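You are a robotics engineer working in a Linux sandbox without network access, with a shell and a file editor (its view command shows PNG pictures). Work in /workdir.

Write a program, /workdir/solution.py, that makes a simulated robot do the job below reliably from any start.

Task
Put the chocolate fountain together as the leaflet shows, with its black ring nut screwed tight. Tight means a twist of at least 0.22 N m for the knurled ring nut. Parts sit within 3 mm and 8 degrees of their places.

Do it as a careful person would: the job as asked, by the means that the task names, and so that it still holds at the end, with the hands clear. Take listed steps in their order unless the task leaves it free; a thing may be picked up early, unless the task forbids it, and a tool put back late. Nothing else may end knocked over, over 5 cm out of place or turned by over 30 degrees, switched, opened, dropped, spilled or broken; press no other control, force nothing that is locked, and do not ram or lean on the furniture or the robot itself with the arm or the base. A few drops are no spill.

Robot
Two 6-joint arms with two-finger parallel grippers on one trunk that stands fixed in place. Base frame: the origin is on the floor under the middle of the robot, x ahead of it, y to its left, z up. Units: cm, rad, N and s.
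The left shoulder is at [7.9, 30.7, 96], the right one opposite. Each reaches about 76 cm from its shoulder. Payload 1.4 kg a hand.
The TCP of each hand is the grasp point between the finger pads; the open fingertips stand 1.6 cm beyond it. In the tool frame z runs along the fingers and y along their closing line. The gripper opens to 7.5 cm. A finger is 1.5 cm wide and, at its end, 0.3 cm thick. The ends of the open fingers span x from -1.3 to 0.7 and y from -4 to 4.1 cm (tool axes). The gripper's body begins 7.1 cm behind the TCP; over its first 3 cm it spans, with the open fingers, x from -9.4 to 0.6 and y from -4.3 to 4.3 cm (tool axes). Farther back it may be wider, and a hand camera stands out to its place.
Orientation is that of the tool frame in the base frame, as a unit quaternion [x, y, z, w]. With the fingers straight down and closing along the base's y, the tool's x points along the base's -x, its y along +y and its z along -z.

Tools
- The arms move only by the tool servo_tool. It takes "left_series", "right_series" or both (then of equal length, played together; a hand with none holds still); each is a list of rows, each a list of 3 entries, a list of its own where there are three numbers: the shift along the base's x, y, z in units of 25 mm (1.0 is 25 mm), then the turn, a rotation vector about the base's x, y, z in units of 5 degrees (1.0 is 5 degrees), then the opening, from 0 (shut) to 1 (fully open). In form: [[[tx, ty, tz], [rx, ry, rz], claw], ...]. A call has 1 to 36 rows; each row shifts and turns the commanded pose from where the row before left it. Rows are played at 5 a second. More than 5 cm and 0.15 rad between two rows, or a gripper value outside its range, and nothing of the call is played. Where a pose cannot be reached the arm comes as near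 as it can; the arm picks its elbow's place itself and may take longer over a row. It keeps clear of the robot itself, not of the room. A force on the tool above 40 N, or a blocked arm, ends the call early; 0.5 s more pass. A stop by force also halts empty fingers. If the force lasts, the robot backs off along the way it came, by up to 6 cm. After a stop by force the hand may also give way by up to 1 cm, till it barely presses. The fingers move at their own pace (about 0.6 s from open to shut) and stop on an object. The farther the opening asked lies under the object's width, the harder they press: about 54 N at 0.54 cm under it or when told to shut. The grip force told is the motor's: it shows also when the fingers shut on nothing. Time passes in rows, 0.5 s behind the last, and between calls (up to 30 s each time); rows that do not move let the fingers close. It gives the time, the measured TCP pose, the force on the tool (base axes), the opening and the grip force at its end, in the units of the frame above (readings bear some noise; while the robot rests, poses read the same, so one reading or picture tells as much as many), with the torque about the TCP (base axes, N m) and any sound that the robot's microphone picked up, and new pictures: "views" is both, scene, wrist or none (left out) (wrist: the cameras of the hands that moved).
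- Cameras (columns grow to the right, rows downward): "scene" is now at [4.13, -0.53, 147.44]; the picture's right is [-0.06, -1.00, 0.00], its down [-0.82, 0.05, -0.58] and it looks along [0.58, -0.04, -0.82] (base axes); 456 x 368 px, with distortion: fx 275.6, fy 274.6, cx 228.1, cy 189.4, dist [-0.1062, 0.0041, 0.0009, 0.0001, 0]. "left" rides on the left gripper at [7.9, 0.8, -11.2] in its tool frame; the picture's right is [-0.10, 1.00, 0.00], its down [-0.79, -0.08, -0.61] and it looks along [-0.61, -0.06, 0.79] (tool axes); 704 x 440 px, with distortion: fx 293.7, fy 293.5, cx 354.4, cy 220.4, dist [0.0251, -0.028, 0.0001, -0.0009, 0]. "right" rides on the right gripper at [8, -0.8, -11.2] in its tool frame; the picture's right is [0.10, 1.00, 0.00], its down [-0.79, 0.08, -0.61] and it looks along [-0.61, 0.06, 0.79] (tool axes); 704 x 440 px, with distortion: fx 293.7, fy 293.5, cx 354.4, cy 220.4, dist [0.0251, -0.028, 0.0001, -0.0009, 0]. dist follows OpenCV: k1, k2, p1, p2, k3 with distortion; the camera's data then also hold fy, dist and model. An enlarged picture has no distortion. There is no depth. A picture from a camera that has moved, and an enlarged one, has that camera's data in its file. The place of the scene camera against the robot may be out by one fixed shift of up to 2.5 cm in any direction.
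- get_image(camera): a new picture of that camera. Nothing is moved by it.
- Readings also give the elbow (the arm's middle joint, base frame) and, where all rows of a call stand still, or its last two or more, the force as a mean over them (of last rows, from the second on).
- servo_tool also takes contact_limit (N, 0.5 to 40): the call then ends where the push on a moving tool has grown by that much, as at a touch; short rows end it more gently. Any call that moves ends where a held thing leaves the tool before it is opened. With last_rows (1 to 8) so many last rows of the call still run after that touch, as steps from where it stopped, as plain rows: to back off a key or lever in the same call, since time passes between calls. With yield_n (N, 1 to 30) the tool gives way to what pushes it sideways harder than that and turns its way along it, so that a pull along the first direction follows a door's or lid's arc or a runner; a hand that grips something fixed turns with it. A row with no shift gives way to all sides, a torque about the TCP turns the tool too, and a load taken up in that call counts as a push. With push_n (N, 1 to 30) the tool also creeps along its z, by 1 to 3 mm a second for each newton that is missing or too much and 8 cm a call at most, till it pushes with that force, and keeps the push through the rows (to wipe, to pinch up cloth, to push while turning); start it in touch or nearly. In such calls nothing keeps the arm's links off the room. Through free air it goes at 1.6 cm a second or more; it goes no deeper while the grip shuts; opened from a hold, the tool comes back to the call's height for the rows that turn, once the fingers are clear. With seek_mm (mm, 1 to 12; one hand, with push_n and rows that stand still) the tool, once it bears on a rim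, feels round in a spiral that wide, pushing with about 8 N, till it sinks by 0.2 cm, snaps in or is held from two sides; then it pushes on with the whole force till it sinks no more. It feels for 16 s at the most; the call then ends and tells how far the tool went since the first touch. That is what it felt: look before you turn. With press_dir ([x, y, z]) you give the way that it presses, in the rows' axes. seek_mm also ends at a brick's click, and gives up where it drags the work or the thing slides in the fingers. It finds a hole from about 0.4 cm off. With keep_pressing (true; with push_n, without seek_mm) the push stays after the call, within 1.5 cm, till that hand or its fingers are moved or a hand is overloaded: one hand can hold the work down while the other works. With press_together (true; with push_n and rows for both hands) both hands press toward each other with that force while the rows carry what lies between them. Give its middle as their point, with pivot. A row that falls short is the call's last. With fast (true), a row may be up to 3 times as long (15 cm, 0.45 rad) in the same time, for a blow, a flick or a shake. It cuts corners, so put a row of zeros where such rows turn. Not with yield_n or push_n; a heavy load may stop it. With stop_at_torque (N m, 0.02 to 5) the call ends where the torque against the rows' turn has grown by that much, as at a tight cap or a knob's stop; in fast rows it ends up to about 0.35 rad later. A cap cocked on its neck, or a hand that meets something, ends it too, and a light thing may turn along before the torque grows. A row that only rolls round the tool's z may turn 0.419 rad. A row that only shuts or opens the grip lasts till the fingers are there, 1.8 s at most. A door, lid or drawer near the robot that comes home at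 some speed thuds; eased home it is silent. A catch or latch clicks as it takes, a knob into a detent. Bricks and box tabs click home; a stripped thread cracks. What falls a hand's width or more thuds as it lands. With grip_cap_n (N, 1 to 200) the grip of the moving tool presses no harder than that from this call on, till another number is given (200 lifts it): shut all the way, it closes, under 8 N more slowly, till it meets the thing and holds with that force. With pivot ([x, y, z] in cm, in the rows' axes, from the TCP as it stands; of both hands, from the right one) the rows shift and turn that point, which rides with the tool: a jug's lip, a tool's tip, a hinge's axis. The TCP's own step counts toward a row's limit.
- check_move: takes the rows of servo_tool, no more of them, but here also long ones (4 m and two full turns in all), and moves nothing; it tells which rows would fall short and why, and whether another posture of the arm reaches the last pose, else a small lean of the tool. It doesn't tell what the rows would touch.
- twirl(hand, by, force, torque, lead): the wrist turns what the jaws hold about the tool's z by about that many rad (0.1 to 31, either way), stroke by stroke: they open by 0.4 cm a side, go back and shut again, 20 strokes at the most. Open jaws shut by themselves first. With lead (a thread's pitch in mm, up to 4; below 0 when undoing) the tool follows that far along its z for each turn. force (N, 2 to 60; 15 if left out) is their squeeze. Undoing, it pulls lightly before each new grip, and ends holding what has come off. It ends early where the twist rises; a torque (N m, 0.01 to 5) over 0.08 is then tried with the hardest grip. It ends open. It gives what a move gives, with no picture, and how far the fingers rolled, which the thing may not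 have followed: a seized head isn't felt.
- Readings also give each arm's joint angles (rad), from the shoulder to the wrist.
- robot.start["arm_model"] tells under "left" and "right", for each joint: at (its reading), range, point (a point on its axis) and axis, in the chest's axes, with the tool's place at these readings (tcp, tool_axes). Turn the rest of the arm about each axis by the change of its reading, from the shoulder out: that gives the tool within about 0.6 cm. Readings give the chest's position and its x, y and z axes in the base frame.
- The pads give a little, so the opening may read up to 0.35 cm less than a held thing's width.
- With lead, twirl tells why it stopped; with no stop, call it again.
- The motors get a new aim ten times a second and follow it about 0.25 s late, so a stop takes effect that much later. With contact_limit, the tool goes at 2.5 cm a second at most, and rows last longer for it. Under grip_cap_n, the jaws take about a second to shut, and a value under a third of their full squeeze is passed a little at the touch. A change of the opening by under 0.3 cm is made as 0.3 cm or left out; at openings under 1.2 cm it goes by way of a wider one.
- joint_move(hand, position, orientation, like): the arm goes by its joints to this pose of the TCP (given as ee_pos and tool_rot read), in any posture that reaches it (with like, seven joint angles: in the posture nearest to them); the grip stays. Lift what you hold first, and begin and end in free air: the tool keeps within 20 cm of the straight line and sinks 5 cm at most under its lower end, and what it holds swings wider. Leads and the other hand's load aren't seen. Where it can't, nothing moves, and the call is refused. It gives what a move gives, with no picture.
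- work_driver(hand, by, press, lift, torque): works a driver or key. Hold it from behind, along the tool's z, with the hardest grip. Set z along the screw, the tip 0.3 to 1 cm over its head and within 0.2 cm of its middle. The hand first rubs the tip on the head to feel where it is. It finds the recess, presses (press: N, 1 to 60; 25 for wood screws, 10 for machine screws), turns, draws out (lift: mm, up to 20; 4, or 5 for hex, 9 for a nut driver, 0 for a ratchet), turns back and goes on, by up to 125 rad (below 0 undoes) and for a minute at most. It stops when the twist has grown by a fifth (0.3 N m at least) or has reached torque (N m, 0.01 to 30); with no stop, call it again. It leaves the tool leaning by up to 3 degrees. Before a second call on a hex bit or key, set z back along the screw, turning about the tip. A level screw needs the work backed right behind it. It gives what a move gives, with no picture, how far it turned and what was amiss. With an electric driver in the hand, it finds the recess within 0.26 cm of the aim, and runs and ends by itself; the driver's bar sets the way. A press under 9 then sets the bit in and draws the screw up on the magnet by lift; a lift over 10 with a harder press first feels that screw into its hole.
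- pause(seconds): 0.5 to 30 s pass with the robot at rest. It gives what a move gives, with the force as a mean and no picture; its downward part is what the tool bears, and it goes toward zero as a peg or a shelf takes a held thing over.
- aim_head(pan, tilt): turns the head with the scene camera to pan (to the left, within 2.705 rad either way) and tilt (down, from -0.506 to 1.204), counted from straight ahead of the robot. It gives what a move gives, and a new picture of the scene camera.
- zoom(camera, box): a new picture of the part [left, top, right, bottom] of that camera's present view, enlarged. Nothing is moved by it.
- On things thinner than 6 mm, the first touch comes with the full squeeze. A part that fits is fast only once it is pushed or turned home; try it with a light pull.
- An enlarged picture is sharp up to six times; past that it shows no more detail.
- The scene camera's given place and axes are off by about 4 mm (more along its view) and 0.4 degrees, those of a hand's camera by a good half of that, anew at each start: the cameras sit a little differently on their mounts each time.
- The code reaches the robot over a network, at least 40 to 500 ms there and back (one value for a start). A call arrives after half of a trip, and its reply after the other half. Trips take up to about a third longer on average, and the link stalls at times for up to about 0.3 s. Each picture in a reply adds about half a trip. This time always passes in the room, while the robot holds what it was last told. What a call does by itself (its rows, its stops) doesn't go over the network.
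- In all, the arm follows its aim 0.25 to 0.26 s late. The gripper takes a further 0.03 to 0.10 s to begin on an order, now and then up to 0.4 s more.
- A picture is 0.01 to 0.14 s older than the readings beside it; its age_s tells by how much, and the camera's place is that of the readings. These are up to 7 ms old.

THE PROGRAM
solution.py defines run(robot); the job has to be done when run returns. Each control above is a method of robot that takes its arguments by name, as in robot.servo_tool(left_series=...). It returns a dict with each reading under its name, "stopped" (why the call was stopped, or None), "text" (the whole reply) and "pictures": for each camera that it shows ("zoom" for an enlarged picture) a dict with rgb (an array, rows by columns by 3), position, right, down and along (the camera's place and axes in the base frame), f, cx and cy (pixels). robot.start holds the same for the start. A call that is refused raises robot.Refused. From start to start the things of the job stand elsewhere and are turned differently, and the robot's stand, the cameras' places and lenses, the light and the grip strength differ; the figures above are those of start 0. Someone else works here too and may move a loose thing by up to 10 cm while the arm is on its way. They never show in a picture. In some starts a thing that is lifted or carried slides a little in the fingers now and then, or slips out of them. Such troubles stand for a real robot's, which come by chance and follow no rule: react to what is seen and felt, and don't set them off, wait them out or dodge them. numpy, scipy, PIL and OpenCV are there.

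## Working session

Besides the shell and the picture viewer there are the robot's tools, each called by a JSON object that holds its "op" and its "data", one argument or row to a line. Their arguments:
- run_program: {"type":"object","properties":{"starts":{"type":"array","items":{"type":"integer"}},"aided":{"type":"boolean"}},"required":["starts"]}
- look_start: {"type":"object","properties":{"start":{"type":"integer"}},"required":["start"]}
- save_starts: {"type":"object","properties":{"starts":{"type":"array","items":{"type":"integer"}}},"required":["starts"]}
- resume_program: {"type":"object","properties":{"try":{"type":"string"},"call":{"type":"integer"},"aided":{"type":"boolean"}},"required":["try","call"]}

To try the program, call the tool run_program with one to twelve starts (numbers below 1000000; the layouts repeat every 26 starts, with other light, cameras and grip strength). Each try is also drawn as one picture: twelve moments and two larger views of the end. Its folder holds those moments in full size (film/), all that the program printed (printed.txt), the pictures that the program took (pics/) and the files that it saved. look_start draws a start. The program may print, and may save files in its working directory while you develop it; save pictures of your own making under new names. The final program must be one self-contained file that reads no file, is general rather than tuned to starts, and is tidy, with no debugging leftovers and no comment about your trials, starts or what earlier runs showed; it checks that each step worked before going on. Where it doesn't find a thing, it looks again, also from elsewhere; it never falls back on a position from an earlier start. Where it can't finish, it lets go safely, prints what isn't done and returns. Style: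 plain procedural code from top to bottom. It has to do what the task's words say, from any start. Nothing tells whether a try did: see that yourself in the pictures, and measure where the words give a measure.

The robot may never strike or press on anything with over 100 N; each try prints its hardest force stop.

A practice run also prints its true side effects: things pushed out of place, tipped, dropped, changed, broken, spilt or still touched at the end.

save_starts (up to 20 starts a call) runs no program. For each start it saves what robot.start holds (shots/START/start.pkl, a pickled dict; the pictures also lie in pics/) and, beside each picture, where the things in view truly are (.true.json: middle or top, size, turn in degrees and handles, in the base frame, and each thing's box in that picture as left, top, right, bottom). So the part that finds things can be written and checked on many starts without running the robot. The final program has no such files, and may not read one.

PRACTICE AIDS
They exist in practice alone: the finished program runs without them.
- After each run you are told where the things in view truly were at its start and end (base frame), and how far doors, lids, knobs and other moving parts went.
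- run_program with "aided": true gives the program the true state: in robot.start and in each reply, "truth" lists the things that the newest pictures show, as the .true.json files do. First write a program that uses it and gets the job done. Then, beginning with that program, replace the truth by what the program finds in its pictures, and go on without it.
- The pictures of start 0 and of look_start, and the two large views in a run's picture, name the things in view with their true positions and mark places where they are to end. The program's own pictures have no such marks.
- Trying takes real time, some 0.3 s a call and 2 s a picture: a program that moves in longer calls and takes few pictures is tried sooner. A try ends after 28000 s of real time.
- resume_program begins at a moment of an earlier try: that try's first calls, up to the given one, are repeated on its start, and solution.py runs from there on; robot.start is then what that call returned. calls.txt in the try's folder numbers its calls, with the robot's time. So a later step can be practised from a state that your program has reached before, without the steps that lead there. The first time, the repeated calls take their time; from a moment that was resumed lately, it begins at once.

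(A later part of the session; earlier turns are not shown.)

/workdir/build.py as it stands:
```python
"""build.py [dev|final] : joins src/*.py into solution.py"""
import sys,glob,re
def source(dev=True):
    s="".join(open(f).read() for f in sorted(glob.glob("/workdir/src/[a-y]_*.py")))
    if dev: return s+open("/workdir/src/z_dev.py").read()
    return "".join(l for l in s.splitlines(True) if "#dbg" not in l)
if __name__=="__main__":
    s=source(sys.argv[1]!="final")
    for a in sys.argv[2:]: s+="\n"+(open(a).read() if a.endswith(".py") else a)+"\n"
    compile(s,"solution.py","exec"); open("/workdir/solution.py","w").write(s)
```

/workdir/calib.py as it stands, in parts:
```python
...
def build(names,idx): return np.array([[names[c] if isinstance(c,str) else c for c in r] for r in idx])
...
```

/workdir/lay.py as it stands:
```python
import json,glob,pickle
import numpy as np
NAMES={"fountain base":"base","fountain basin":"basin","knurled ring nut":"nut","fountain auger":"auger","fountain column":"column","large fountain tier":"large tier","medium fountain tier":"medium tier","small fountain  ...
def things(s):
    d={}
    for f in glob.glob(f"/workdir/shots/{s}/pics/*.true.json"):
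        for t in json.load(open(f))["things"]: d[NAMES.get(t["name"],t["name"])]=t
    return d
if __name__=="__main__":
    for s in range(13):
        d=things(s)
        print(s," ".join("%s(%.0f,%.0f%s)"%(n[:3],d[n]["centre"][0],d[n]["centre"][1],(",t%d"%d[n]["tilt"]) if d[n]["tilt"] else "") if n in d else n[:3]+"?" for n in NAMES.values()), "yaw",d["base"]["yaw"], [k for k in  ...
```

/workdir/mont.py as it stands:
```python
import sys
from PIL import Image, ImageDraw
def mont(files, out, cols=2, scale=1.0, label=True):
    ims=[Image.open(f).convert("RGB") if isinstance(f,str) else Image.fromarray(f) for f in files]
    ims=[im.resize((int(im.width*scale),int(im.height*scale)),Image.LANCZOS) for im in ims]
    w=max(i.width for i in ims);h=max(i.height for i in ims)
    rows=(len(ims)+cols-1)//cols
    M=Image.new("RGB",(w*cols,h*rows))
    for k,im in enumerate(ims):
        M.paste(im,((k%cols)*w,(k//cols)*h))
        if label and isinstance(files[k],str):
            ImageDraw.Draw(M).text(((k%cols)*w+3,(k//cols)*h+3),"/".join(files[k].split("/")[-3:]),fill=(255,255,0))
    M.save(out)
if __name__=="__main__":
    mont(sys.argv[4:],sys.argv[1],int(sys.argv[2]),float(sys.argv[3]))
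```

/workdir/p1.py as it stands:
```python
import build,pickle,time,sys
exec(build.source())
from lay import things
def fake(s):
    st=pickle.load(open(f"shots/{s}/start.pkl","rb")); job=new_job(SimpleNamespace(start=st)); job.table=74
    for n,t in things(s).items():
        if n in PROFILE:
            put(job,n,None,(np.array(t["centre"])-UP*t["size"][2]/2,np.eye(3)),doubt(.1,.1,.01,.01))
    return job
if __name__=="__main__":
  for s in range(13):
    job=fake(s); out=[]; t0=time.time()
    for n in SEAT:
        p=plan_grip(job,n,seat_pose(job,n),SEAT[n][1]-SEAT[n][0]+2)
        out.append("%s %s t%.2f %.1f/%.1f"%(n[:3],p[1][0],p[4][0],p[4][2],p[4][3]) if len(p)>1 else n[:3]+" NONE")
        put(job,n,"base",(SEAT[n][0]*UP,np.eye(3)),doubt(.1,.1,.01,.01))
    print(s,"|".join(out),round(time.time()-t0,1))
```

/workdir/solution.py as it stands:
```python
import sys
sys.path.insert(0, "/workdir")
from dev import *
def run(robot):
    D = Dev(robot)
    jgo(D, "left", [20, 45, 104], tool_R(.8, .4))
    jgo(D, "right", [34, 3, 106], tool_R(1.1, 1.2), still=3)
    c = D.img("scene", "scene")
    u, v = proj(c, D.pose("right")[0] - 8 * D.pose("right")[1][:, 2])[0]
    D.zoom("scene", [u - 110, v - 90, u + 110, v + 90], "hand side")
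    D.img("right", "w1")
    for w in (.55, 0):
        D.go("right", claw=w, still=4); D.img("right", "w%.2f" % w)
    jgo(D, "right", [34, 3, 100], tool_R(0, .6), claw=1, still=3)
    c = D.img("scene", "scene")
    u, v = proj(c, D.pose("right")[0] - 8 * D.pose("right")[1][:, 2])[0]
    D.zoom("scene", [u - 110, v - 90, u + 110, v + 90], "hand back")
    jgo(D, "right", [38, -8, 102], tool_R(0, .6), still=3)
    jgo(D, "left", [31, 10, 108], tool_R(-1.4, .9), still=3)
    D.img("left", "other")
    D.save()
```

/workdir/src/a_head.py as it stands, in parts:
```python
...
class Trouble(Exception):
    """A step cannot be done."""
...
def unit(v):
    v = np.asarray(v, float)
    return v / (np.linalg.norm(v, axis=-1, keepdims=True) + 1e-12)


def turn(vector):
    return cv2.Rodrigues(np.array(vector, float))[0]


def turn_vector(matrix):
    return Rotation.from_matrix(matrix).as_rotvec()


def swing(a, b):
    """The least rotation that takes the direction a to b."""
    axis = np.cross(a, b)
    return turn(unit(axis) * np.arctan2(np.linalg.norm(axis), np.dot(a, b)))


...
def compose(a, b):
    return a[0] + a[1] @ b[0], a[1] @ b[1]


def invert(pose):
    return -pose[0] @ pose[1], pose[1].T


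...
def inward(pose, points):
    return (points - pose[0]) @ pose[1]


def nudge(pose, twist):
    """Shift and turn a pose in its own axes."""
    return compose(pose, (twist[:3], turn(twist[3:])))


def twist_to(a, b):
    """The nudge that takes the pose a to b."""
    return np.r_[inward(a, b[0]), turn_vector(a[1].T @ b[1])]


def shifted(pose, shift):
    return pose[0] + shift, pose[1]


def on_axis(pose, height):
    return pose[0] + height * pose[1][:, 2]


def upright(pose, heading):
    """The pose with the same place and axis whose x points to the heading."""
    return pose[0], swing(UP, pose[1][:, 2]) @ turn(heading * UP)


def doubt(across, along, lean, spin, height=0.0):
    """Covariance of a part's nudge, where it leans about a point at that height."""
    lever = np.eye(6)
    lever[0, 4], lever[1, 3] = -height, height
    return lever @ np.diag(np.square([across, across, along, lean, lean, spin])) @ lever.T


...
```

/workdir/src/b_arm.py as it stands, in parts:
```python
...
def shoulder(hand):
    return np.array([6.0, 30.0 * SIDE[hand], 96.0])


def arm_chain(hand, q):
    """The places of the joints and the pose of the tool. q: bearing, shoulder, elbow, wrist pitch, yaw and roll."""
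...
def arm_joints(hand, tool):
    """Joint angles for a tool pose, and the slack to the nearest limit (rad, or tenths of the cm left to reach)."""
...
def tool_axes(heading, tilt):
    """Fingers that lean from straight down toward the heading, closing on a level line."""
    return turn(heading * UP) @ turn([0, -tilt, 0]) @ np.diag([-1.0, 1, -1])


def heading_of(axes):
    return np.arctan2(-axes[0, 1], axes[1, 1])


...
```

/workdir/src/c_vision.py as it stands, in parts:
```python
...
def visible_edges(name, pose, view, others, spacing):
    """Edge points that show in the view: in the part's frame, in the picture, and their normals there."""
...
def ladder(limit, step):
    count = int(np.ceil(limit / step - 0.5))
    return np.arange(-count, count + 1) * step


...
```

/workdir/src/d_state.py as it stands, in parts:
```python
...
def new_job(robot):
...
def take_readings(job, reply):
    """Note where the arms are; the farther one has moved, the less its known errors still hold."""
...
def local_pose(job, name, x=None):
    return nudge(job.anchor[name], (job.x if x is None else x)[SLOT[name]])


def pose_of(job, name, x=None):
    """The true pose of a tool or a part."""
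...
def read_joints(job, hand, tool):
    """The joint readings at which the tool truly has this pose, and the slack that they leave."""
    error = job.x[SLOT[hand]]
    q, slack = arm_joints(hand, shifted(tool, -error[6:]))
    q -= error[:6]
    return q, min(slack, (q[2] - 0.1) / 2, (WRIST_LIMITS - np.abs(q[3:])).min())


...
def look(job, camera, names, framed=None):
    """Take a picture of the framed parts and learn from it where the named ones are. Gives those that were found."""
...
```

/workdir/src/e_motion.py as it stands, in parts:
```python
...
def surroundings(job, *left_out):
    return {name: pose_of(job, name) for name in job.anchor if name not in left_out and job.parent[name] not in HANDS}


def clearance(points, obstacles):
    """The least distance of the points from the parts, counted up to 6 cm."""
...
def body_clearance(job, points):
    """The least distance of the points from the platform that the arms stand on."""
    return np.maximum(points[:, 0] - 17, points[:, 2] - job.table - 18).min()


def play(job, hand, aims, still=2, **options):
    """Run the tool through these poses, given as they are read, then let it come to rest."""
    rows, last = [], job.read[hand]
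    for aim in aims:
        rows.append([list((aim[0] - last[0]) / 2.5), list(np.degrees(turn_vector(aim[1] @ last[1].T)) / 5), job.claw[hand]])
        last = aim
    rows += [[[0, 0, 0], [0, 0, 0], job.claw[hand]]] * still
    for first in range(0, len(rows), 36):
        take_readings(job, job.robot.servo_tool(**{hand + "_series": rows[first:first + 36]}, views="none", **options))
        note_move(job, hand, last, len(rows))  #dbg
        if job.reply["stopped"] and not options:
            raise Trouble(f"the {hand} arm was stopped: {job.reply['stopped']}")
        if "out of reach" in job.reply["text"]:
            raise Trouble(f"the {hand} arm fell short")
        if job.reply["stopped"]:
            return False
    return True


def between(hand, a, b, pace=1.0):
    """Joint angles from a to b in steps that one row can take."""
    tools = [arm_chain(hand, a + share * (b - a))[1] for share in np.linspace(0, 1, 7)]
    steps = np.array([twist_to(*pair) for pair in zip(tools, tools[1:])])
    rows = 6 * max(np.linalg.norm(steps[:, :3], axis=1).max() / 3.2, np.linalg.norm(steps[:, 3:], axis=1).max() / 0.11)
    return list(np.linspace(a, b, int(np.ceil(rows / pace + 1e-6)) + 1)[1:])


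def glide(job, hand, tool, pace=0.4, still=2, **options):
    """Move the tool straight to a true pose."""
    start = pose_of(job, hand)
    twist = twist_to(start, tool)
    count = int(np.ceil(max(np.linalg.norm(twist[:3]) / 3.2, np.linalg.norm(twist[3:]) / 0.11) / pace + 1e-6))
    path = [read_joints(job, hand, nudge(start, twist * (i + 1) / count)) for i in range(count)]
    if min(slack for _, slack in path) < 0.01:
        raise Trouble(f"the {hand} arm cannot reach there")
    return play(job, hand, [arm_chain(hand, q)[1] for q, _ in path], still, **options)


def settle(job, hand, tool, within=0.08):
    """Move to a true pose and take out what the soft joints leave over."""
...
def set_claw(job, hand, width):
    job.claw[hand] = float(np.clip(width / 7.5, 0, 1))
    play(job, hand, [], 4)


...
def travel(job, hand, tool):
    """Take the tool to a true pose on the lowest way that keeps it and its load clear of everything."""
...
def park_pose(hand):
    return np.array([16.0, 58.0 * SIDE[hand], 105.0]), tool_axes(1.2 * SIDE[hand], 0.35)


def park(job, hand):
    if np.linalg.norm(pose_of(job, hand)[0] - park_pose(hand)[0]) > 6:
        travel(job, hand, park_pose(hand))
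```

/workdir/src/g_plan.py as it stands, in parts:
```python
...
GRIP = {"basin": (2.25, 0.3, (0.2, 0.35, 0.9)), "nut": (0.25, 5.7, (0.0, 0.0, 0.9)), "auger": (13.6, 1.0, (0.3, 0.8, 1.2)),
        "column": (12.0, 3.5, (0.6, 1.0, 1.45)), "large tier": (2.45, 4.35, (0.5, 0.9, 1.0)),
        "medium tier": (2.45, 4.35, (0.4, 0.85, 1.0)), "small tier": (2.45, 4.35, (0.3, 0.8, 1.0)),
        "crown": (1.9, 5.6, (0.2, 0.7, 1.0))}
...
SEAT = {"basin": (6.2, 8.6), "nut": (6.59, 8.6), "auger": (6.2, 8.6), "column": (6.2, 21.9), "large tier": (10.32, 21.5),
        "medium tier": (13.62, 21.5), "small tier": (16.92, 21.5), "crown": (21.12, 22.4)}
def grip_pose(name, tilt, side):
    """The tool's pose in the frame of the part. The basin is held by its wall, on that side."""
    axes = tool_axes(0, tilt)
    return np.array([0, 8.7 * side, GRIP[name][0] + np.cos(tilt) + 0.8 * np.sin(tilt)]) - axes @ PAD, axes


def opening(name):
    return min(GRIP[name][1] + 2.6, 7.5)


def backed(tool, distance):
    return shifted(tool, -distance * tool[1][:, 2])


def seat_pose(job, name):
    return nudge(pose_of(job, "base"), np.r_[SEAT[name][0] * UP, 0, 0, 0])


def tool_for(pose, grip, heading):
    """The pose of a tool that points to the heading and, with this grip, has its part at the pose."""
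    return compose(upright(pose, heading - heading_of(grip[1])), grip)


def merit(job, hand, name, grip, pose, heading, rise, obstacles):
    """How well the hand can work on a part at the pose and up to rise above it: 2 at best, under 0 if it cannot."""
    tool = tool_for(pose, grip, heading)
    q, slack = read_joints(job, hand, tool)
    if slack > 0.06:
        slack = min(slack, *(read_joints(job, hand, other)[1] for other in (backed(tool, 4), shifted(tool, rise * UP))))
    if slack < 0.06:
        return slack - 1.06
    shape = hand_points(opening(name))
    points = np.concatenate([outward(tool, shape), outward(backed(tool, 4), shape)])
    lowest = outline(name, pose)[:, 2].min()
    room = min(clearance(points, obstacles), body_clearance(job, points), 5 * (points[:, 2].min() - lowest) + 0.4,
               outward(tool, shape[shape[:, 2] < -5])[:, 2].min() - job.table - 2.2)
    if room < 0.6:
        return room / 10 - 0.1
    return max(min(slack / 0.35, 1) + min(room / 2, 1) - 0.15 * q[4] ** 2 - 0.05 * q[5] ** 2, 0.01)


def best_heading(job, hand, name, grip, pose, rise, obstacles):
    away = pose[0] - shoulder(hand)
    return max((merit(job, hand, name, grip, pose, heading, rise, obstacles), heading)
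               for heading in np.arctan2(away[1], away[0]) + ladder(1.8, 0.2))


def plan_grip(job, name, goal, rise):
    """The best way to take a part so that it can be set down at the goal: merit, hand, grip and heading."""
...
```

```bash
cd /workdir; python - <<'EOF'
s=open("src/g_plan.py").read()
s=s.replace('''    room = min(clearance(points, obstacles), body_clearance(job, points), 5 * (points[:, 2].min() - lowest) + 0.4,
''','''    room = min(clearance(points + 0.6 * UP * (inward(tool, points)[:, 2:] > -1), obstacles),
               body_clearance(job, points), 5 * (points[:, 2].min() - lowest) + 0.4,
''')
s=s.replace('''def seat_pose(job, name):
    return nudge(pose_of(job, "base"), np.r_[SEAT[name][0] * UP, 0, 0, 0])
''','''def raised(pose, height):
    return on_axis(pose, height), pose[1]


def seat_pose(job, name):
    if "tier" in name or name == "crown":
        return raised(pose_of(job, "column"), SEAT[name][0] - SEAT["column"][0])
    return raised(pose_of(job, "base"), SEAT[name][0])
''')
open("src/g_plan.py","w").write(s)
s=open("src/e_motion.py").read()
s=s.replace('''def play(job, hand, aims, still=2, **options):
    """Run the tool through these poses, given as they are read, then let it come to rest."""
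    rows, last = [], job.read[hand]
''','''def play(job, hand, aims, still=2, start=None, **options):
    """Run the tool through these poses, given as they are read, then let it come to rest."""
    rows, last = [], start or job.read[hand]
''')
s=s.replace('''def glide(job, hand, tool, pace=0.4, still=2, **options):
    """Move the tool straight to a true pose."""
    start = pose_of(job, hand)
''','''def glide(job, hand, tool, start=None, pace=0.4, **options):
    """Move the tool straight to a true pose; with a start, by the step from there, wherever the tool stands."""
    start = start or pose_of(job, hand)
''')
s=s.replace('''nudge(start, twist * (i + 1) / count)) for i in range(count)]
    if min(slack for _, slack in path) < 0.01:
        raise Trouble(f"the {hand} arm cannot reach there")
    return play(job, hand, [arm_chain(hand, q)[1] for q, _ in path], still, **options)
''','''nudge(start, twist * i / count)) for i in range(count + 1)]
    if min(slack for _, slack in path[1:]) < 0.01:
        raise Trouble(f"the {hand} arm cannot reach there")
    aims = [arm_chain(hand, q)[1] for q, _ in path]
    return play(job, hand, aims[1:], start=aims[0], **options)
''')
open("src/e_motion.py","w").write(s)
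EOF
cat > src/h_steps.py <<'EOF'


# ---------------------------------------------------------------- the steps

def other_hand(hand):
    return HANDS[hand == "left"]


def assembly(job):
    """The base and what sits on it, from the top down."""
    return [name for name in PROFILE if name == "base" or job.parent[name] == "base"][::-1]


def calibrate(job, hand):
    """Look at the base and the parts round it, to learn the errors of the arm."""
    base = pose_of(job, "base")[0]
    away = unit((base - shoulder(hand)) * (1, 1, 0))
    for short in range(10, 40, 4):
        tool = base - short * away + 24 * UP, tool_axes(np.arctan2(away[1], away[0]), 0.1 + short / 60)
        if read_joints(job, hand, tool)[1] > 0.25:
            travel(job, hand, tool)
            if "base" in look(job, hand, ["base", "basin", "large tier", "medium tier", "small tier", "column"]):
                return
    raise Trouble(f"the {hand} camera does not see the base")


def take(job, name):
    """Grip a part and lift it a little. Gives the hand that holds it."""
    look(job, "scene", [name])
    _, hand, grip, heading, *rest = plan_grip(job, name, seat_pose(job, name), SEAT[name][1] - SEAT[name][0] + 2)
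    note(job, "take", name, hand, np.round(rest, 2), round(heading, 2))  #dbg
    park(job, other_hand(hand))
    job.claw[hand] = opening(name) / 7.5
    travel(job, hand, backed(tool_for(pose_of(job, name), grip, heading), 7))
    look(job, hand, [name])
    settle(job, hand, backed(tool_for(pose_of(job, name), grip, heading), 3), 0.2)
    look(job, hand, [name])
    settle(job, hand, tool_for(pose_of(job, name), grip, heading))
    set_claw(job, hand, 0)
    note(job, "grip", job.width[hand], job.reply[hand + "_gripper_force"])  #dbg
    put(job, name, hand, compose(invert(pose_of(job, hand)), pose_of(job, name)), doubt(0.2, 0.15, 0.04, 0.04, GRIP[name][0]))
    glide(job, hand, shifted(pose_of(job, hand), 3 * pose_of(job, name)[1][:, 2]))
    look(job, hand, [name])
    note_grip(job, name, grip)  #dbg
    return hand


def line_up(job, hand, name):
    """Bring the held part just over what it goes onto. Gives the heading of the tool."""
    rise = SEAT[name][1] - SEAT[name][0]
    grip = invert(local_pose(job, name))
    heading = best_heading(job, hand, name, grip, seat_pose(job, name), rise + 2, surroundings(job))[1]
    travel(job, hand, tool_for(raised(seat_pose(job, name), rise + 3), grip, heading))
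    job.cov[SLOT[name], SLOT[name]] += doubt(0.05, 0.05, 0.02, 0.02, GRIP[name][0])
    for gap in (1.0, 0.5, 0.5):
        stack = assembly(job)
        look(job, "scene", [name] + stack)
        look(job, hand, [name] + stack, [name, stack[0]])
        note_grip(job, name, grip)  #dbg
        note(job, "off", np.round(twist_to(seat_pose(job, name), upright(pose_of(job, name), 0))[:3], 2))  #dbg
        settle(job, hand, tool_for(raised(seat_pose(job, name), rise + gap), invert(local_pose(job, name)), heading), 0.05)
    return heading


def lower(job, hand, name, heading):
    """Lower the held part onto its seat, till it stays behind the command."""
    seat, grip = seat_pose(job, name), invert(local_pose(job, name))
    aim = inward(seat, pose_of(job, name)[0])[2]
    while True:
        step = 0.4 if aim < 3 or aim > SEAT[name][1] - SEAT[name][0] - 1 else 1.5
        glide(job, hand, tool_for(raised(seat, aim - step), grip, heading), tool_for(raised(seat, aim), grip, heading))
        aim -= step
        height = inward(seat, pose_of(job, name)[0])[2]
        note(job, "lower", "aim %.2f" % aim, np.round(inward(seat, pose_of(job, name)[0]), 2), job.reply[hand + "_mean force"], job.reply[hand + "_torque"])  #dbg
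        if height - aim > 0.55 or aim < -1.5:
            break
    glide(job, hand, tool_for(raised(seat, height - 0.1), grip, heading), tool_for(raised(seat, aim), grip, heading))
    return height


def let_go(job, hand, name):
    pose = compose(invert(pose_of(job, "base")), pose_of(job, name))
    set_claw(job, hand, opening(name))
    put(job, name, "base", (pose[0] * UP, swing(pose[1][:, 2], UP) @ pose[1]), doubt(0.04, 0.3, 0.015, 0.05))
    glide(job, hand, backed(pose_of(job, hand), 5))
    look(job, hand, assembly(job), [name])
    note(job, "seated", name, np.round(local_pose(job, name)[0], 2), np.round(np.degrees(local_pose(job, name)[1][:2, 2]), 1))  #dbg


def mount(job, name):
    hand = take(job, name)
    heading = line_up(job, hand, name)
    lower(job, hand, name, heading)
    let_go(job, hand, name)
EOF
cat > src/z_dev.py <<'EOF'


import os, pickle, time
NAMES = {"fountain base": "base", "fountain basin": "basin", "knurled ring nut": "nut", "fountain auger": "auger", "fountain column": "column",
         "large fountain tier": "large tier", "medium fountain tier": "medium tier", "small fountain tier": "small tier", "fountain crown": "crown"}
DBG = dict(n=0, moves=False, truth={})


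def note(job, *words):
    print("%5.0f" % job.reply["time_s"], *words)


def note_move(job, hand, last, rows):
    if DBG["moves"] or job.reply["stopped"]:
        e = twist_to(last, job.read[hand])
        note(job, "   move", hand[0], rows, np.round(job.read[hand][0] - last[0], 2), np.round(np.degrees(e[3:]), 1), job.reply[hand + "_contact_force"], job.reply["stopped"] or "")
    for line in job.reply["text"].split("\n"):
        if not line.startswith(("time_s", "left_", "right_", "chest", "head", "left joints", "right joints")) and line.strip():
            note(job, "   TEXT", line[:200])


def note_grip(job, name, grip):
    real = invert(local_pose(job, name))
    real = compose(upright((np.zeros(3), np.eye(3)), heading_of(grip[1]) - heading_of(real[1])), real)
    note(job, "in hand", np.round(real[0] - grip[0], 2), np.round(np.degrees(turn_vector(real[1] @ grip[1].T)), 1))


def note_match(job, camera, name, view, match, others, ok):
    if not match["count"]:
        return
    key = id(view)
    if DBG.get("key") is not view:
        DBG["n"] += 1
        DBG["key"] = view
        im = (255 * (view["rgb"] / 255) ** 0.8).astype(np.uint8)[..., ::-1].copy()
        im[view["mask"] > 0] = im[view["mask"] > 0] * 0.75 + np.array([50, 0, 0])
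        DBG["im"] = im
        print("%5.0f" % job.reply["time_s"], "look %d %s:" % (DBG["n"], camera[0]), end="")
    else:
        print("          ", end="")
    for u in visible_edges(name, match["pose"], view, others, 8)[1]:
        cv2.circle(DBG["im"], (int(u[0] * 16), int(u[1] * 16)), 14, (0, 255, 0) if ok else (0, 0, 255), -1, cv2.LINE_AA, 4)
    os.makedirs("dbg", exist_ok=True)
    cv2.imwrite("dbg/%03d.jpg" % DBG["n"], DBG["im"])
    t = twist_to(others[name], match["pose"])
    print(" %s s%.2f n%d odd%.1f d%.2f %.1fdeg %s" % (name[:5], match["score"], match["count"], job.odd, np.linalg.norm(t[:3]), np.degrees(np.linalg.norm(t[3:5])), "" if ok else "REJECTED"))


def truth_start(job):
    for hand in HANDS:
        path = between(hand, job.joints[hand], arm_joints(hand, (job.read[hand][0] + 6 * UP, job.read[hand][1]))[0])
        path += between(hand, path[-1], arm_joints(hand, park_pose(hand))[0])
        play(job, hand, [arm_chain(hand, q)[1] for q in path])
    for t in job.robot.get_image(camera="scene")["truth"]:
        if t["name"] in NAMES:
            name = NAMES[t["name"]]
            put(job, name, None, (np.array(t["centre"]) - UP * t["size"][2] / 2, np.eye(3)), doubt(1.2, 1.2, 0.01 + np.radians(t["tilt"]) / 1.5, 1.5 if name in ("auger", "nut") else 0.01))
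    for name in PROFILE:
        look(job, "scene", [name])
    job.table = pose_of(job, "base")[0][2]


def save(job, tag):
    d = dict(vars(job))
    d.pop("robot")
    d["lens"] = {k: {a: b for a, b in v.items() if a not in ("image", "rgb")} for k, v in d["lens"].items()}
    pickle.dump(d, open("job_%s.pkl" % tag.replace(" ", ""), "wb"))
    note(job, "SAVED", tag)


def load(robot, path):
    job = SimpleNamespace(robot=robot, **pickle.load(open(path, "rb")))
    if "left_ee_pos" in robot.start:
        take_readings(job, robot.start)
    return job


def truths(job):
    out = {NAMES[t["name"]]: t for t in job.robot.get_image(camera="scene")["truth"] if t["name"] in NAMES}
    note(job, "TRUTH", *["%s %s t%s y%s" % (n[:5], t["centre"], t["tilt"], t["yaw"]) for n, t in out.items() if n == "base" or job.parent[n]])
    return out
EOF
cat > e1.py <<'EOF'
def run(robot):
    job = new_job(robot)
    truth_start(job)
    for hand in HANDS:
        calibrate(job, hand)
        park(job, hand)
    save(job, "cal")
    DBG["moves"] = True
    mount(job, "basin")
    truths(job)
    save(job, "basin")
EOF
python build.py dev e1.py; python p1.py | cut -c1-60
```

```text
0 bas l t0.32 2.0/2.0|nut l t0.30 1.8/1.4|aug r t0.75 2.0/2.
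1 bas l t0.32 2.0/2.0|nut l t0.15 1.8/1.4|aug l t0.90 2.0/2.
2 bas l t0.32 2.0/2.0|nut l t0.30 1.8/1.4|aug r t0.90 2.0/2.
3 bas l t0.32 2.0/2.0|nut l t0.00 1.8/1.4|aug r t0.75 2.0/2.
4 bas l t0.32 2.0/2.0|nut r t0.30 1.8/1.4|aug r t0.75 2.0/2.
5 bas l t0.32 2.0/2.0|nut l t0.00 1.8/1.4|aug r t0.75 2.0/2.
6 bas l t0.32 2.0/2.0|nut l t0.15 1.8/1.4|aug r t0.75 2.0/2.
7 bas l t0.32 2.0/2.0|nut l t0.15 1.8/1.4|aug l t1.05 2.0/2.
8 bas l t0.32 2.0/2.0|nut l t0.30 1.8/1.4|aug r t0.75 2.0/2.
9 bas l t0.32 2.0/2.0|nut l t0.00 1.8/1.4|aug r t0.75 2.0/2.
10 bas l t0.32 2.0/2.0|nut l t0.30 1.8/1.4|aug l t1.05 2.0/2
11 bas l t0.32 2.0/2.0|nut l t0.45 1.8/1.4|aug l t1.05 2.0/2
12 bas l t0.32 2.0/2.0|nut l t0.00 1.8/1.4|aug r t0.90 2.0/2
```

{"op": "run_program", "data": {
  "starts": [0],
  "aided": true
}}

```text
start 0: the program crashed; ended at 1 s after 1 calls; force stops 0; side effects: none; picture: runs/007_start0/film.png
truly, at the start (base frame, cm): fountain base middle [45.9, -1.3, 78.3], turned -111.0 degrees; fountain basin middle [59.4, 28.8, 76.7], turned -88.0 degrees; fountain auger middle [57.4, -37.9, 82.8], turned -86.0 degrees; fountain column middle [77.2, -35.1, 82.1], turned -124.0 degrees; large fountain tier middle [63.4, -21.5, 77.1], turned -3.0 degrees; medium fountain tier middle [44.2, -26.1, 77.1], turned 12.0 degrees; small fountain tier middle [40.4, -41.6, 76.8], turned 161.0 degrees; fountain crown middle [44.8, 37.3, 76.6], turned 21.0 degrees; knurled ring nut middle [40.1, 20.8, 75.8], turned 113.0 degrees; green peg board middle [55.4, -30.5, 75.3], turned -86.0 degrees; green draining board middle [54.6, 28.7, 74.5], turned -88.0 degrees
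truly, at the end (base frame, cm): fountain base middle [45.9, -1.3, 78.3], turned -111.0 degrees; fountain basin middle [59.4, 28.8, 76.7], turned -88.0 degrees; fountain auger middle [57.4, -37.9, 82.8], turned -86.0 degrees; fountain column middle [77.2, -35.1, 82.1], turned -124.0 degrees; large fountain tier middle [63.4, -21.5, 77.1], turned -3.0 degrees; medium fountain tier middle [44.2, -26.1, 77.1], turned 12.0 degrees; small fountain tier middle [40.4, -41.6, 76.8], turned 161.0 degrees; fountain crown middle [44.8, 37.3, 76.6], turned 21.0 degrees; knurled ring nut middle [40.1, 20.8, 75.8], turned 113.0 degrees; green peg board middle [55.4, -30.5, 75.3], turned -86.0 degrees; green draining board middle [54.6, 28.7, 74.5], turned -88.0 degrees
    1    TEXT left hand out of reach, approached as far as the arm can: row 2 (row 2: joint 4 at its end (1 is at the shoulder); short by 0.9 cm and 0.0 rad)
Traceback (most recent call last):
  File "solution.py", line 976, in run
    truth_start(job)
    ~~~~~~~~~~~^^^^^
  File "solution.py", line 944, in truth_start
    play(job, hand, [arm_chain(hand, q)[1] for q in path])
    ~~~~^^^^^^^^^^^^^^^^^^^^^^^^^^^^^^^^^^^^^^^^^^^^^^^^^^
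  File "solution.py", line 623, in play
    raise Trouble(f"the {hand} arm fell short")
<run_path>.Trouble: the left arm fell short
```

```bash
cd /workdir; python - <<'EOF'
s=open("src/z_dev.py").read()
s=s.replace('''        path = between(hand, job.joints[hand], arm_joints(hand, (job.read[hand][0] + 6 * UP, job.read[hand][1]))[0])
        path += between(hand, path[-1], arm_joints(hand, park_pose(hand))[0])
''','''        path = between(hand, job.joints[hand], arm_joints(hand, park_pose(hand))[0])
''')
open("src/z_dev.py","w").write(s)
import build
exec(build.source())
print(arm_joints("left",park_pose("left")))
EOF
python build.py dev e1.py
```

```text
(array([ 1.22933289, -0.02652266,  1.328532  ,  1.24932188, -0.01005691,
        0.02755545]), np.float64(0.28667811807792276))
```

{"op": "run_program", "data": {
  "starts": [0],
  "aided": true
}}

```text
start 0: the program ran to its end; ended at 93 s after 64 calls; force stops 0; side effects: none; picture: runs/008_start0/film.png
truly, at the start (base frame, cm): fountain base middle [45.9, -1.3, 78.3], turned -111.0 degrees; fountain basin middle [59.4, 28.8, 76.7], turned -88.0 degrees; fountain auger middle [57.4, -37.9, 82.8], turned -86.0 degrees; fountain column middle [77.2, -35.1, 82.1], turned -124.0 degrees; large fountain tier middle [63.4, -21.5, 77.1], turned -3.0 degrees; medium fountain tier middle [44.2, -26.1, 77.1], turned 12.0 degrees; small fountain tier middle [40.4, -41.6, 76.8], turned 161.0 degrees; fountain crown middle [44.8, 37.3, 76.6], turned 21.0 degrees; knurled ring nut middle [40.1, 20.8, 75.8], turned 113.0 degrees; green peg board middle [55.4, -30.5, 75.3], turned -86.0 degrees; green draining board middle [54.6, 28.7, 74.5], turned -88.0 degrees
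truly, at the end (base frame, cm): fountain base middle [45.9, -1.3, 78.3], turned -111.0 degrees; fountain basin middle [46.2, -1.4, 81.9], turned -117.0 degrees; fountain auger middle [57.4, -37.9, 82.8], turned -86.0 degrees; fountain column middle [77.2, -35.1, 82.1], turned -124.0 degrees; large fountain tier middle [63.4, -21.5, 77.1], turned -3.0 degrees; medium fountain tier middle [44.2, -26.1, 77.1], turned 12.0 degrees; small fountain tier middle [40.4, -41.6, 76.8], turned 161.0 degrees; fountain crown middle [44.8, 37.3, 76.6], turned 21.0 degrees; knurled ring nut middle [40.1, 20.8, 75.8], turned 113.0 degrees; green draining board middle [54.6, 28.7, 74.5], turned -88.0 degrees; green peg board middle [55.4, -30.5, 75.3], turned -86.0 degrees; leaflet middle [88.8, -6.6, 87.3], turned -102.0 degrees
   70 look 21 l: basin s0.62 n355 odd0.6 d0.01 0.1deg 
           base s0.59 n109 odd0.4 d0.02 0.0deg 
   70 in hand [-0.02  0.02  0.  ] [-0.3  0.  -0. ]
   70 off [-0.11  0.09  2.61]
   72    move l 3 [-0.07  0.09 -0.07] [ 0.2  0.1 -0. ] [1.5, 0.1, -1.2] 
   73    move l 3 [-0.08  0.03 -0.01] [0.1 0.  0.1] [0.2, 1.0, -2.2] 
   74    move l 3 [ 0.1  -0.07  0.26] [ 0.2 -0.3  0.1] [-1.2, 0.3, -2.7] 
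   75    move l 3 [-0.    0.    0.28] [-0.1  0.  -0.1] [-2.2, 1.4, -1.6] 
   76    move l 3 [ 0.12 -0.09  0.32] [ 0.1 -0.3 -0.1] [-0.2, 0.8, -2.3] 
   76 lower aim 2.78 [ 0.15 -0.11  3.12] [0.37, -0.23, -0.51] [0.11, 0.0, 0.04]
   78    move l 3 [ 0.13 -0.08  0.44] [ 0.  -0.2 -0.2] [0.2, 0.4, -1.1] 
   78 lower aim 2.38 [ 0.17 -0.1   2.83] [0.07, -0.04, -0.83] [0.16, -0.02, -0.02]
   79    move l 3 [ 0.09 -0.04  0.36] [ 0.  -0.1 -0.2] [0.2, 0.3, -0.7] 
   79 lower aim 1.98 [ 0.13 -0.06  2.35] [-0.01, -0.33, -0.85] [0.14, -0.04, 0.03]
   80    move l 3 [-0.01 -0.03  0.41] [ 0.  -0.1 -0.1] [0.1, -0.6, -0.1] 
   80 lower aim 1.58 [ 0.01 -0.04  2.  ] [1.1, -0.11, -0.65] [0.12, 0.02, -0.02]
   81    move l 3 [ 0.03 -0.01  0.34] [ 0.   0.1 -0.2] [-0.1, -0.3, -1.8] 
   81 lower aim 1.18 [ 0.04 -0.02  1.54] [-0.38, 0.48, -0.88] [0.14, 0.01, 0.0]
   82    move l 3 [ 0.   -0.04  0.23] [ 0.1  0.1 -0.1] [0.4, -0.2, -2.5] 
   82 lower aim 0.78 [ 0.   -0.05  1.02] [1.51, -1.03, -0.51] [0.11, -0.04, 0.0]
   84    move l 3 [ 0.02 -0.02  0.36] [ 0.  -0.  -0.2] [0.4, -0.1, -0.5] 
   84 lower aim 0.38 [ 0.05 -0.04  0.75] [0.77, -0.13, -0.76] [0.15, 0.0, 0.04]
   85    move l 3 [ 0.01 -0.06  0.39] [ 0.  -0.1 -0.1] [0.3, -0.6, -0.9] 
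   85 lower aim -0.02 [ 0.03 -0.07  0.37] [0.66, -0.07, -0.56] [0.18, -0.03, -0.03]
   86    move l 3 [ 0.01 -0.02  0.39] [ 0.1  0.  -0.1] [0.9, -0.5, 0.8] 
   86 lower aim -0.42 [ 0.02 -0.04 -0.02] [1.1, -0.32, 0.36] [0.11, 0.01, -0.02]
   87    move l 3 [-0.   -0.05  0.77] [ 0.1  0.  -0.1] [1.1, -0.2, 2.8] 
   87 lower aim -0.82 [ 0.01 -0.07 -0.04] [-0.22, 0.39, 2.37] [0.09, 0.02, 0.0]
   88    move l 3 [ 0.02 -0.02  0.11] [ 0.1  0.  -0.1] [-1.3, -0.5, -1.5] 
   90    move l 4 [ 0.11 -0.15  0.09] [ 0.1 -0.4 -0.1] [-0.3, -0.5, -0.6] 
   92    move l 6 [ 0.28 -0.22  0.13] [ 0.3 -0.7  0. ] [1.0, 0.4, -1.4] 
   92 look 22 l: basin s0.65 n402 odd0.4 d0.04 0.1deg 
           base s0.64 n116 odd1.7 d0.08 0.1deg 
   92 seated basin [0.05 0.01 6.21] [ 0.1 -0.1]
   92 TRUTH base [45.9, -1.3, 78.3] t0 y-111.0 basin [46.2, -1.4, 81.9] t0 y-117.0
   92 SAVED basin
```

```bash
cd /workdir; grep -v "lower\|  move" runs/008_start0/printed.txt | head -60; tail -3 runs/008_start0/calls.txt | cut -c1-150; python mont.py tmp/a.png 3 0.62 runs/008_start0/dbg/0{10,11,13,15,16,17,19,21,22}.jpg
```

```text
    7 look 1 s: base s0.65 n481 odd1.4 d1.68 0.2deg 
    7 look 2 s: basin s0.80 n505 odd1.3 d1.59 0.2deg 
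    7 look 3 s: nut s0.47 n184 odd2.1 d2.58 0.4deg 
    7 look 4 s: auger s0.54 n263 odd1.7 d1.71 0.5deg 
    7 look 5 s: colum s0.59 n155 odd1.7 d1.74 0.6deg 
    7 look 6 s: large s0.79 n271 odd1.2 d1.45 0.1deg 
    7 look 7 s: mediu s0.71 n261 odd1.2 d1.40 0.1deg 
    7 look 8 s: small s0.27 n205 odd0.0 d1.61 11.6deg REJECTED
    7 look 9 s: crown s0.74 n194 odd1.3 d1.56 0.2deg 
    7 travel left height 99 short -2.0 ends 6.0 6.0
   16 look 10 l: base s0.53 n202 odd1.0 d1.50 0.7deg 
           basin s0.72 n98 odd0.8 d0.68 0.2deg 
           large s0.40 n81 odd1.4 d0.55 0.3deg 
           mediu s0.45 n38 odd1.2 d0.22 0.1deg 
           small s0.30 n59 odd0.0 d1.38 10.0deg REJECTED
           colum s0.22 n28 odd0.0 d0.19 0.0deg REJECTED
   16 travel left height 100 short -2.0 ends 6.0 6.0
   23 travel right height 99 short -2.0 ends 6.0 6.0
   29 look 11 r: base s0.50 n249 odd0.9 d1.36 1.2deg 
           basin s0.53 n103 odd1.4 d1.56 0.1deg 
           large s0.71 n113 odd1.4 d0.22 0.3deg 
           colum s0.45 n32 odd0.9 d0.28 0.1deg 
   29 travel right height 100 short -2.0 ends 6.0 6.0
   35 SAVED cal
   35 look 12 s: basin s0.80 n506 odd1.2 d0.22 0.1deg 
   35 take basin left [[0.32 1.   2.   2.  ]] 0.16
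   35 travel left height 87 short -2.0 ends 6.0 6.0
   41 look 13 l: basin s0.76 n464 odd3.6 d0.79 1.3deg 
   44 look 14 l: basin s0.68 n456 odd2.0 d0.12 0.4deg 
   51 grip 0.27 53.9
   52 look 15 l: basin s0.61 n351 odd3.0 d0.39 3.4deg 
   52 in hand [ 0.62  0.09 -0.09] [-4.3 -0.6  0. ]
   52 travel left height 94 short 0.0 ends 0.0 3.1
   58 look 16 s: basin s0.68 n451 odd1.6 d0.33 1.0deg 
           base s0.56 n197 odd1.0 d0.22 0.1deg 
   58 look 17 l: basin s0.58 n354 odd1.9 d0.06 0.7deg 
           base s0.50 n151 odd2.4 d0.31 0.5deg 
   58 in hand [-0.01  0.03 -0.01] [-0.4  0.1 -0. ]
   58 off [0.31 0.48 5.31]
   64 look 18 s: basin s0.64 n455 odd1.7 d0.23 0.2deg 
           base s0.57 n162 odd0.7 d0.11 0.1deg 
   64 look 19 l: basin s0.60 n356 odd0.9 d0.02 0.1deg 
           base s0.55 n150 odd0.5 d0.02 0.1deg 
   64 in hand [-0.01  0.02  0.  ] [-0.3  0.  -0. ]
   64 off [ 0.06 -0.12  3.59]
   70 look 20 s: basin s0.63 n454 odd1.4 d0.12 0.1deg 
           base s0.57 n147 odd0.7 d0.10 0.1deg 
   70 look 21 l: basin s0.62 n355 odd0.6 d0.01 0.1deg 
           base s0.59 n109 odd0.4 d0.02 0.0deg 
   70 in hand [-0.02  0.02  0.  ] [-0.3  0.  -0. ]
   70 off [-0.11  0.09  2.61]
   92 look 22 l: basin s0.65 n402 odd0.4 d0.04 0.1deg 
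           base s0.64 n116 odd1.7 d0.08 0.1deg 
   92 seated basin [0.05 0.01 6.21] [ 0.1 -0.1]
   92 TRUTH base [45.9, -1.3, 78.3] t0 y-111.0 basin [46.2, -1.4, 81.9] t0 y-117.0
   92 SAVED basin
62 91.9 s servo_tool
63 92.0 s zoom
64 92.8 s get_image
```

View /workdir/tmp/a.png

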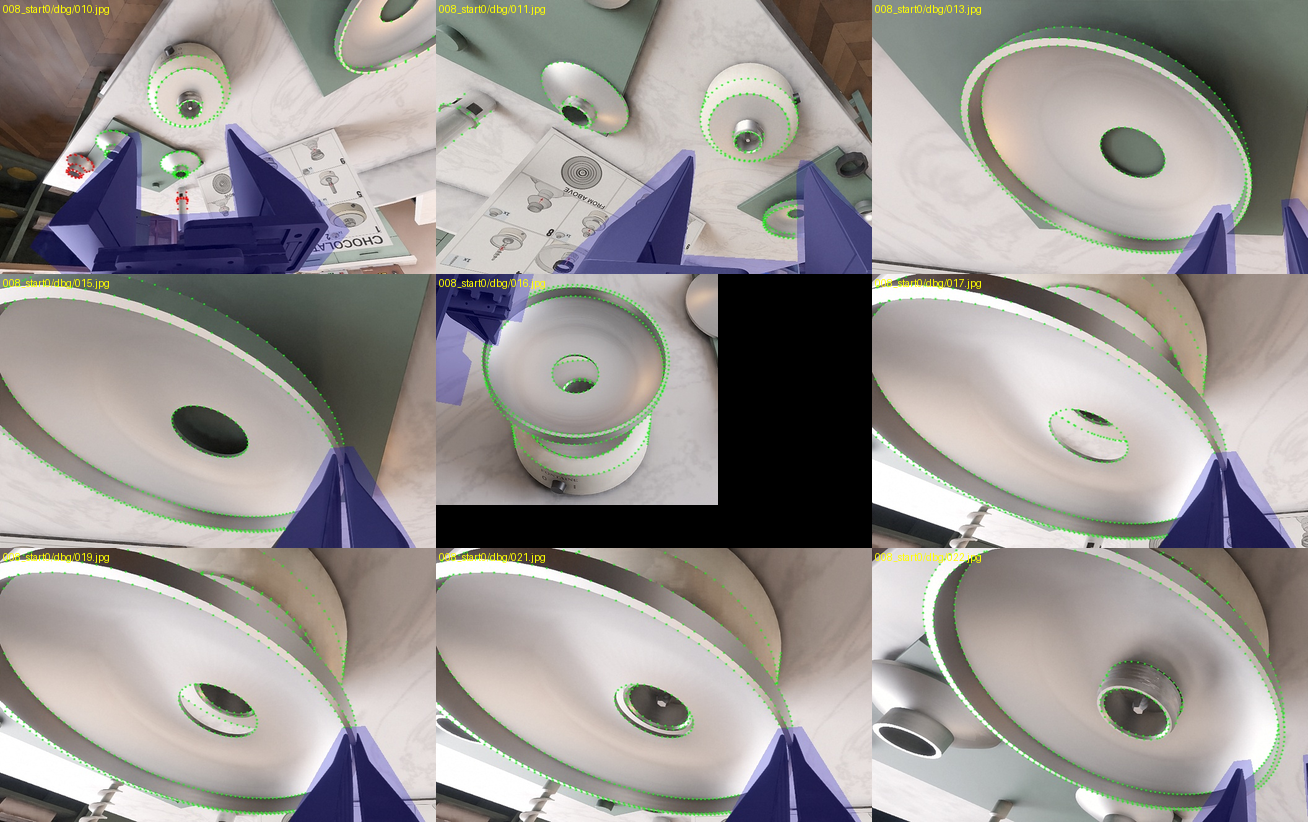

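```bash
cd /workdir; python - <<'EOF'
s=open("src/g_plan.py").read()
s=s.replace('''    axes = tool_axes(0, tilt)
    return np.array([0, 8.7 * side,''','''    axes = turn([-0.075 * side, 0, 0]) @ tool_axes(0, tilt)
    return np.array([0, 8.7 * side,''')
open("src/g_plan.py","w").write(s)
s=open("src/h_steps.py").read()
s=s.replace("if height - aim > 0.55 or","if height - aim > 0.7 or")
open("src/h_steps.py","w").write(s)
EOF
cat > e2.py <<'EOF'
def run(robot):
    job = load(robot, "/workdir/runs/008_start0/job_basin.pkl")
    hand = take(job, "nut")
    heading = line_up(job, hand, "nut")
    job.heading = heading
    save(job, "hover")
    truths(job)
    lower(job, hand, "nut", heading)
    look(job, hand, ["nut", "base", "basin"], ["nut"])
    look(job, "scene", ["nut", "base", "basin"], ["nut"])
    truths(job)
    save(job, "nut")
    grip = invert(local_pose(job, "nut"))
    print([(round(h, 1), round(read_joints(job, hand, tool_for(seat_pose(job, "nut"), grip, h))[1], 2)) for h in heading + ladder(2.2, .3)])
EOF
python build.py dev e2.py
```

```text
(no output)
```

{"op": "resume_program", "data": {
  "try": "008_start0",
  "call": 62,
  "aided": true
}}

```text
start 0: the program ran to its end; ended at 141 s after 43 calls; force stops 0; side effects: wj ring is still touched; picture: runs/009_start0/film.png
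truly, at the start (base frame, cm): fountain base middle [45.9, -1.3, 78.3], turned -111.0 degrees; fountain basin middle [59.4, 28.8, 76.7], turned -88.0 degrees; fountain auger middle [57.4, -37.9, 82.8], turned -86.0 degrees; fountain column middle [77.2, -35.1, 82.1], turned -124.0 degrees; large fountain tier middle [63.4, -21.5, 77.1], turned -3.0 degrees; medium fountain tier middle [44.2, -26.1, 77.1], turned 12.0 degrees; small fountain tier middle [40.4, -41.6, 76.8], turned 161.0 degrees; fountain crown middle [44.8, 37.3, 76.6], turned 21.0 degrees; knurled ring nut middle [40.1, 20.8, 75.8], turned 113.0 degrees; green peg board middle [55.4, -30.5, 75.3], turned -86.0 degrees; green draining board middle [54.6, 28.7, 74.5], turned -88.0 degrees
truly, at the end (base frame, cm): fountain base middle [45.9, -1.3, 78.3], turned -111.0 degrees; fountain basin middle [46.2, -1.4, 81.9], turned -117.0 degrees; fountain auger middle [57.4, -37.9, 82.8], turned -86.0 degrees; fountain column middle [77.2, -35.1, 82.1], turned -124.0 degrees; large fountain tier middle [63.4, -21.5, 77.1], turned -3.0 degrees; medium fountain tier middle [44.2, -26.1, 77.1], turned 12.0 degrees; small fountain tier middle [40.4, -41.6, 76.8], turned 161.0 degrees; fountain crown middle [44.8, 37.3, 76.6], turned 21.0 degrees; knurled ring nut middle [46.1, -1.4, 82.2], turned 102.0 degrees; green draining board middle [54.6, 28.7, 74.5], turned -88.0 degrees; green peg board middle [55.4, -30.5, 75.3], turned -86.0 degrees; leaflet middle [88.8, -6.6, 87.3], turned -102.0 degrees; small cake tier middle [49.1, 25.0, 46.9], turned -90.0 degrees
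9 0.5deg 
           base s0.56 n93 odd1.1 d0.04 0.1deg 
  114 in hand [-0.04  0.03  0.03] [ 0.1 -0.1 -0. ]
  114 off [0.56 0.19 5.31]
  120 look 7 s: nut s0.53 n70 odd0.7 d0.03 0.1deg 
           basin s0.51 n255 odd0.6 d0.05 0.1deg 
           base s0.40 n40 odd0.6 d0.01 0.0deg 
  120 look 8 l: nut s0.56 n225 odd0.7 d0.04 0.1deg 
           basin s0.59 n333 odd1.0 d0.04 0.1deg 
           base s0.58 n48 odd1.0 d0.02 0.2deg 
  120 in hand [-0.04  0.03  0.03] [ 0.1 -0.  -0. ]
  120 off [-0.   -0.04  2.94]
  126 look 9 s: nut s0.52 n70 odd2.5 d0.08 0.1deg 
           basin s0.53 n242 odd0.5 d0.03 0.1deg 
           base s0.36 n39 odd0.5 d0.01 0.0deg 
  126 look 10 l: nut s0.59 n225 odd0.8 d0.04 0.1deg 
           basin s0.56 n357 odd1.5 d0.05 0.0deg 
           base s0.42 n35 odd0.7 d0.01 0.0deg 
  126 in hand [-0.04  0.03  0.03] [ 0.1 -0.  -0. ]
  126 off [-0.01 -0.05  2.57]
  131 SAVED hover
  131 TRUTH base [45.9, -1.3, 78.3] t0 y-111.0 basin [46.2, -1.4, 81.9] t0 y-117.0 nut [46.1, -1.4, 83.7] t0 y102.0
  133 lower aim 1.99 [-0.1   0.02  2.15] [1.73, -1.21, 0.65] [-0.04, 0.01, 0.01]
  134 lower aim 1.59 [-0.11  0.06  1.88] [0.32, -0.39, 0.73] [0.02, 0.05, -0.02]
  135 lower aim 1.19 [-0.01 -0.    1.77] [-0.62, 0.65, 1.04] [0.01, 0.0, 0.0]
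  136 lower aim 0.79 [-0.04 -0.05  1.38] [0.46, 0.02, 0.1] [0.0, 0.04, -0.02]
  138 lower aim 0.39 [-0.01  0.    1.06] [0.88, -0.79, 0.78] [0.02, 0.02, 0.0]
  139 lower aim -0.01 [-0.04  0.    0.81] [0.17, -0.02, 3.15] [-0.05, 0.07, 0.01]
  140 look 11 l: nut s0.64 n288 odd1.3 d0.06 0.0deg 
           base s0.65 n124 odd0.6 d0.04 0.0deg 
           basin s0.65 n85 odd0.4 d0.01 0.1deg 
  140 look 12 s: nut s0.42 n75 odd1.2 d0.03 0.1deg 
           base s0.43 n60 odd1.1 d0.03 0.1deg 
           basin s0.56 n220 odd1.2 d0.05 0.2deg 
  140 TRUTH base [45.9, -1.3, 78.3] t0 y-111.0 basin [46.2, -1.4, 81.9] t0 y-117.0 nut [46.1, -1.4, 82.2] t0 y102.0
  140 SAVED nut
[(np.float64(-2.8), np.float64(-0.26)), (np.float64(-2.5), np.float64(-0.15)), (np.float64(-2.2), np.float64(0.13)), (np.float64(-1.9), np.float64(0.32)), (np.float64(-1.6), np.float64(0.41)), (np.float64(-1.3), np.float64(0.47)), (np.float64(-1.0), np.float64(0.51)), (np.float64(-0.7), np.float64(0.53)), (np.float64(-0.4), np.float64(0.52)), (np.float64(-0.1), np.float64(0.49)), (np.float64(0.2), np.float64(0.43)), (np.float64(0.5), np.float64(0.35)), (np.float64(0.8), np.float64(0.19)), (np.float64(1.1), np.float64(-0.14)), (np.float64(1.4), np.float64(-0.25))]
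```

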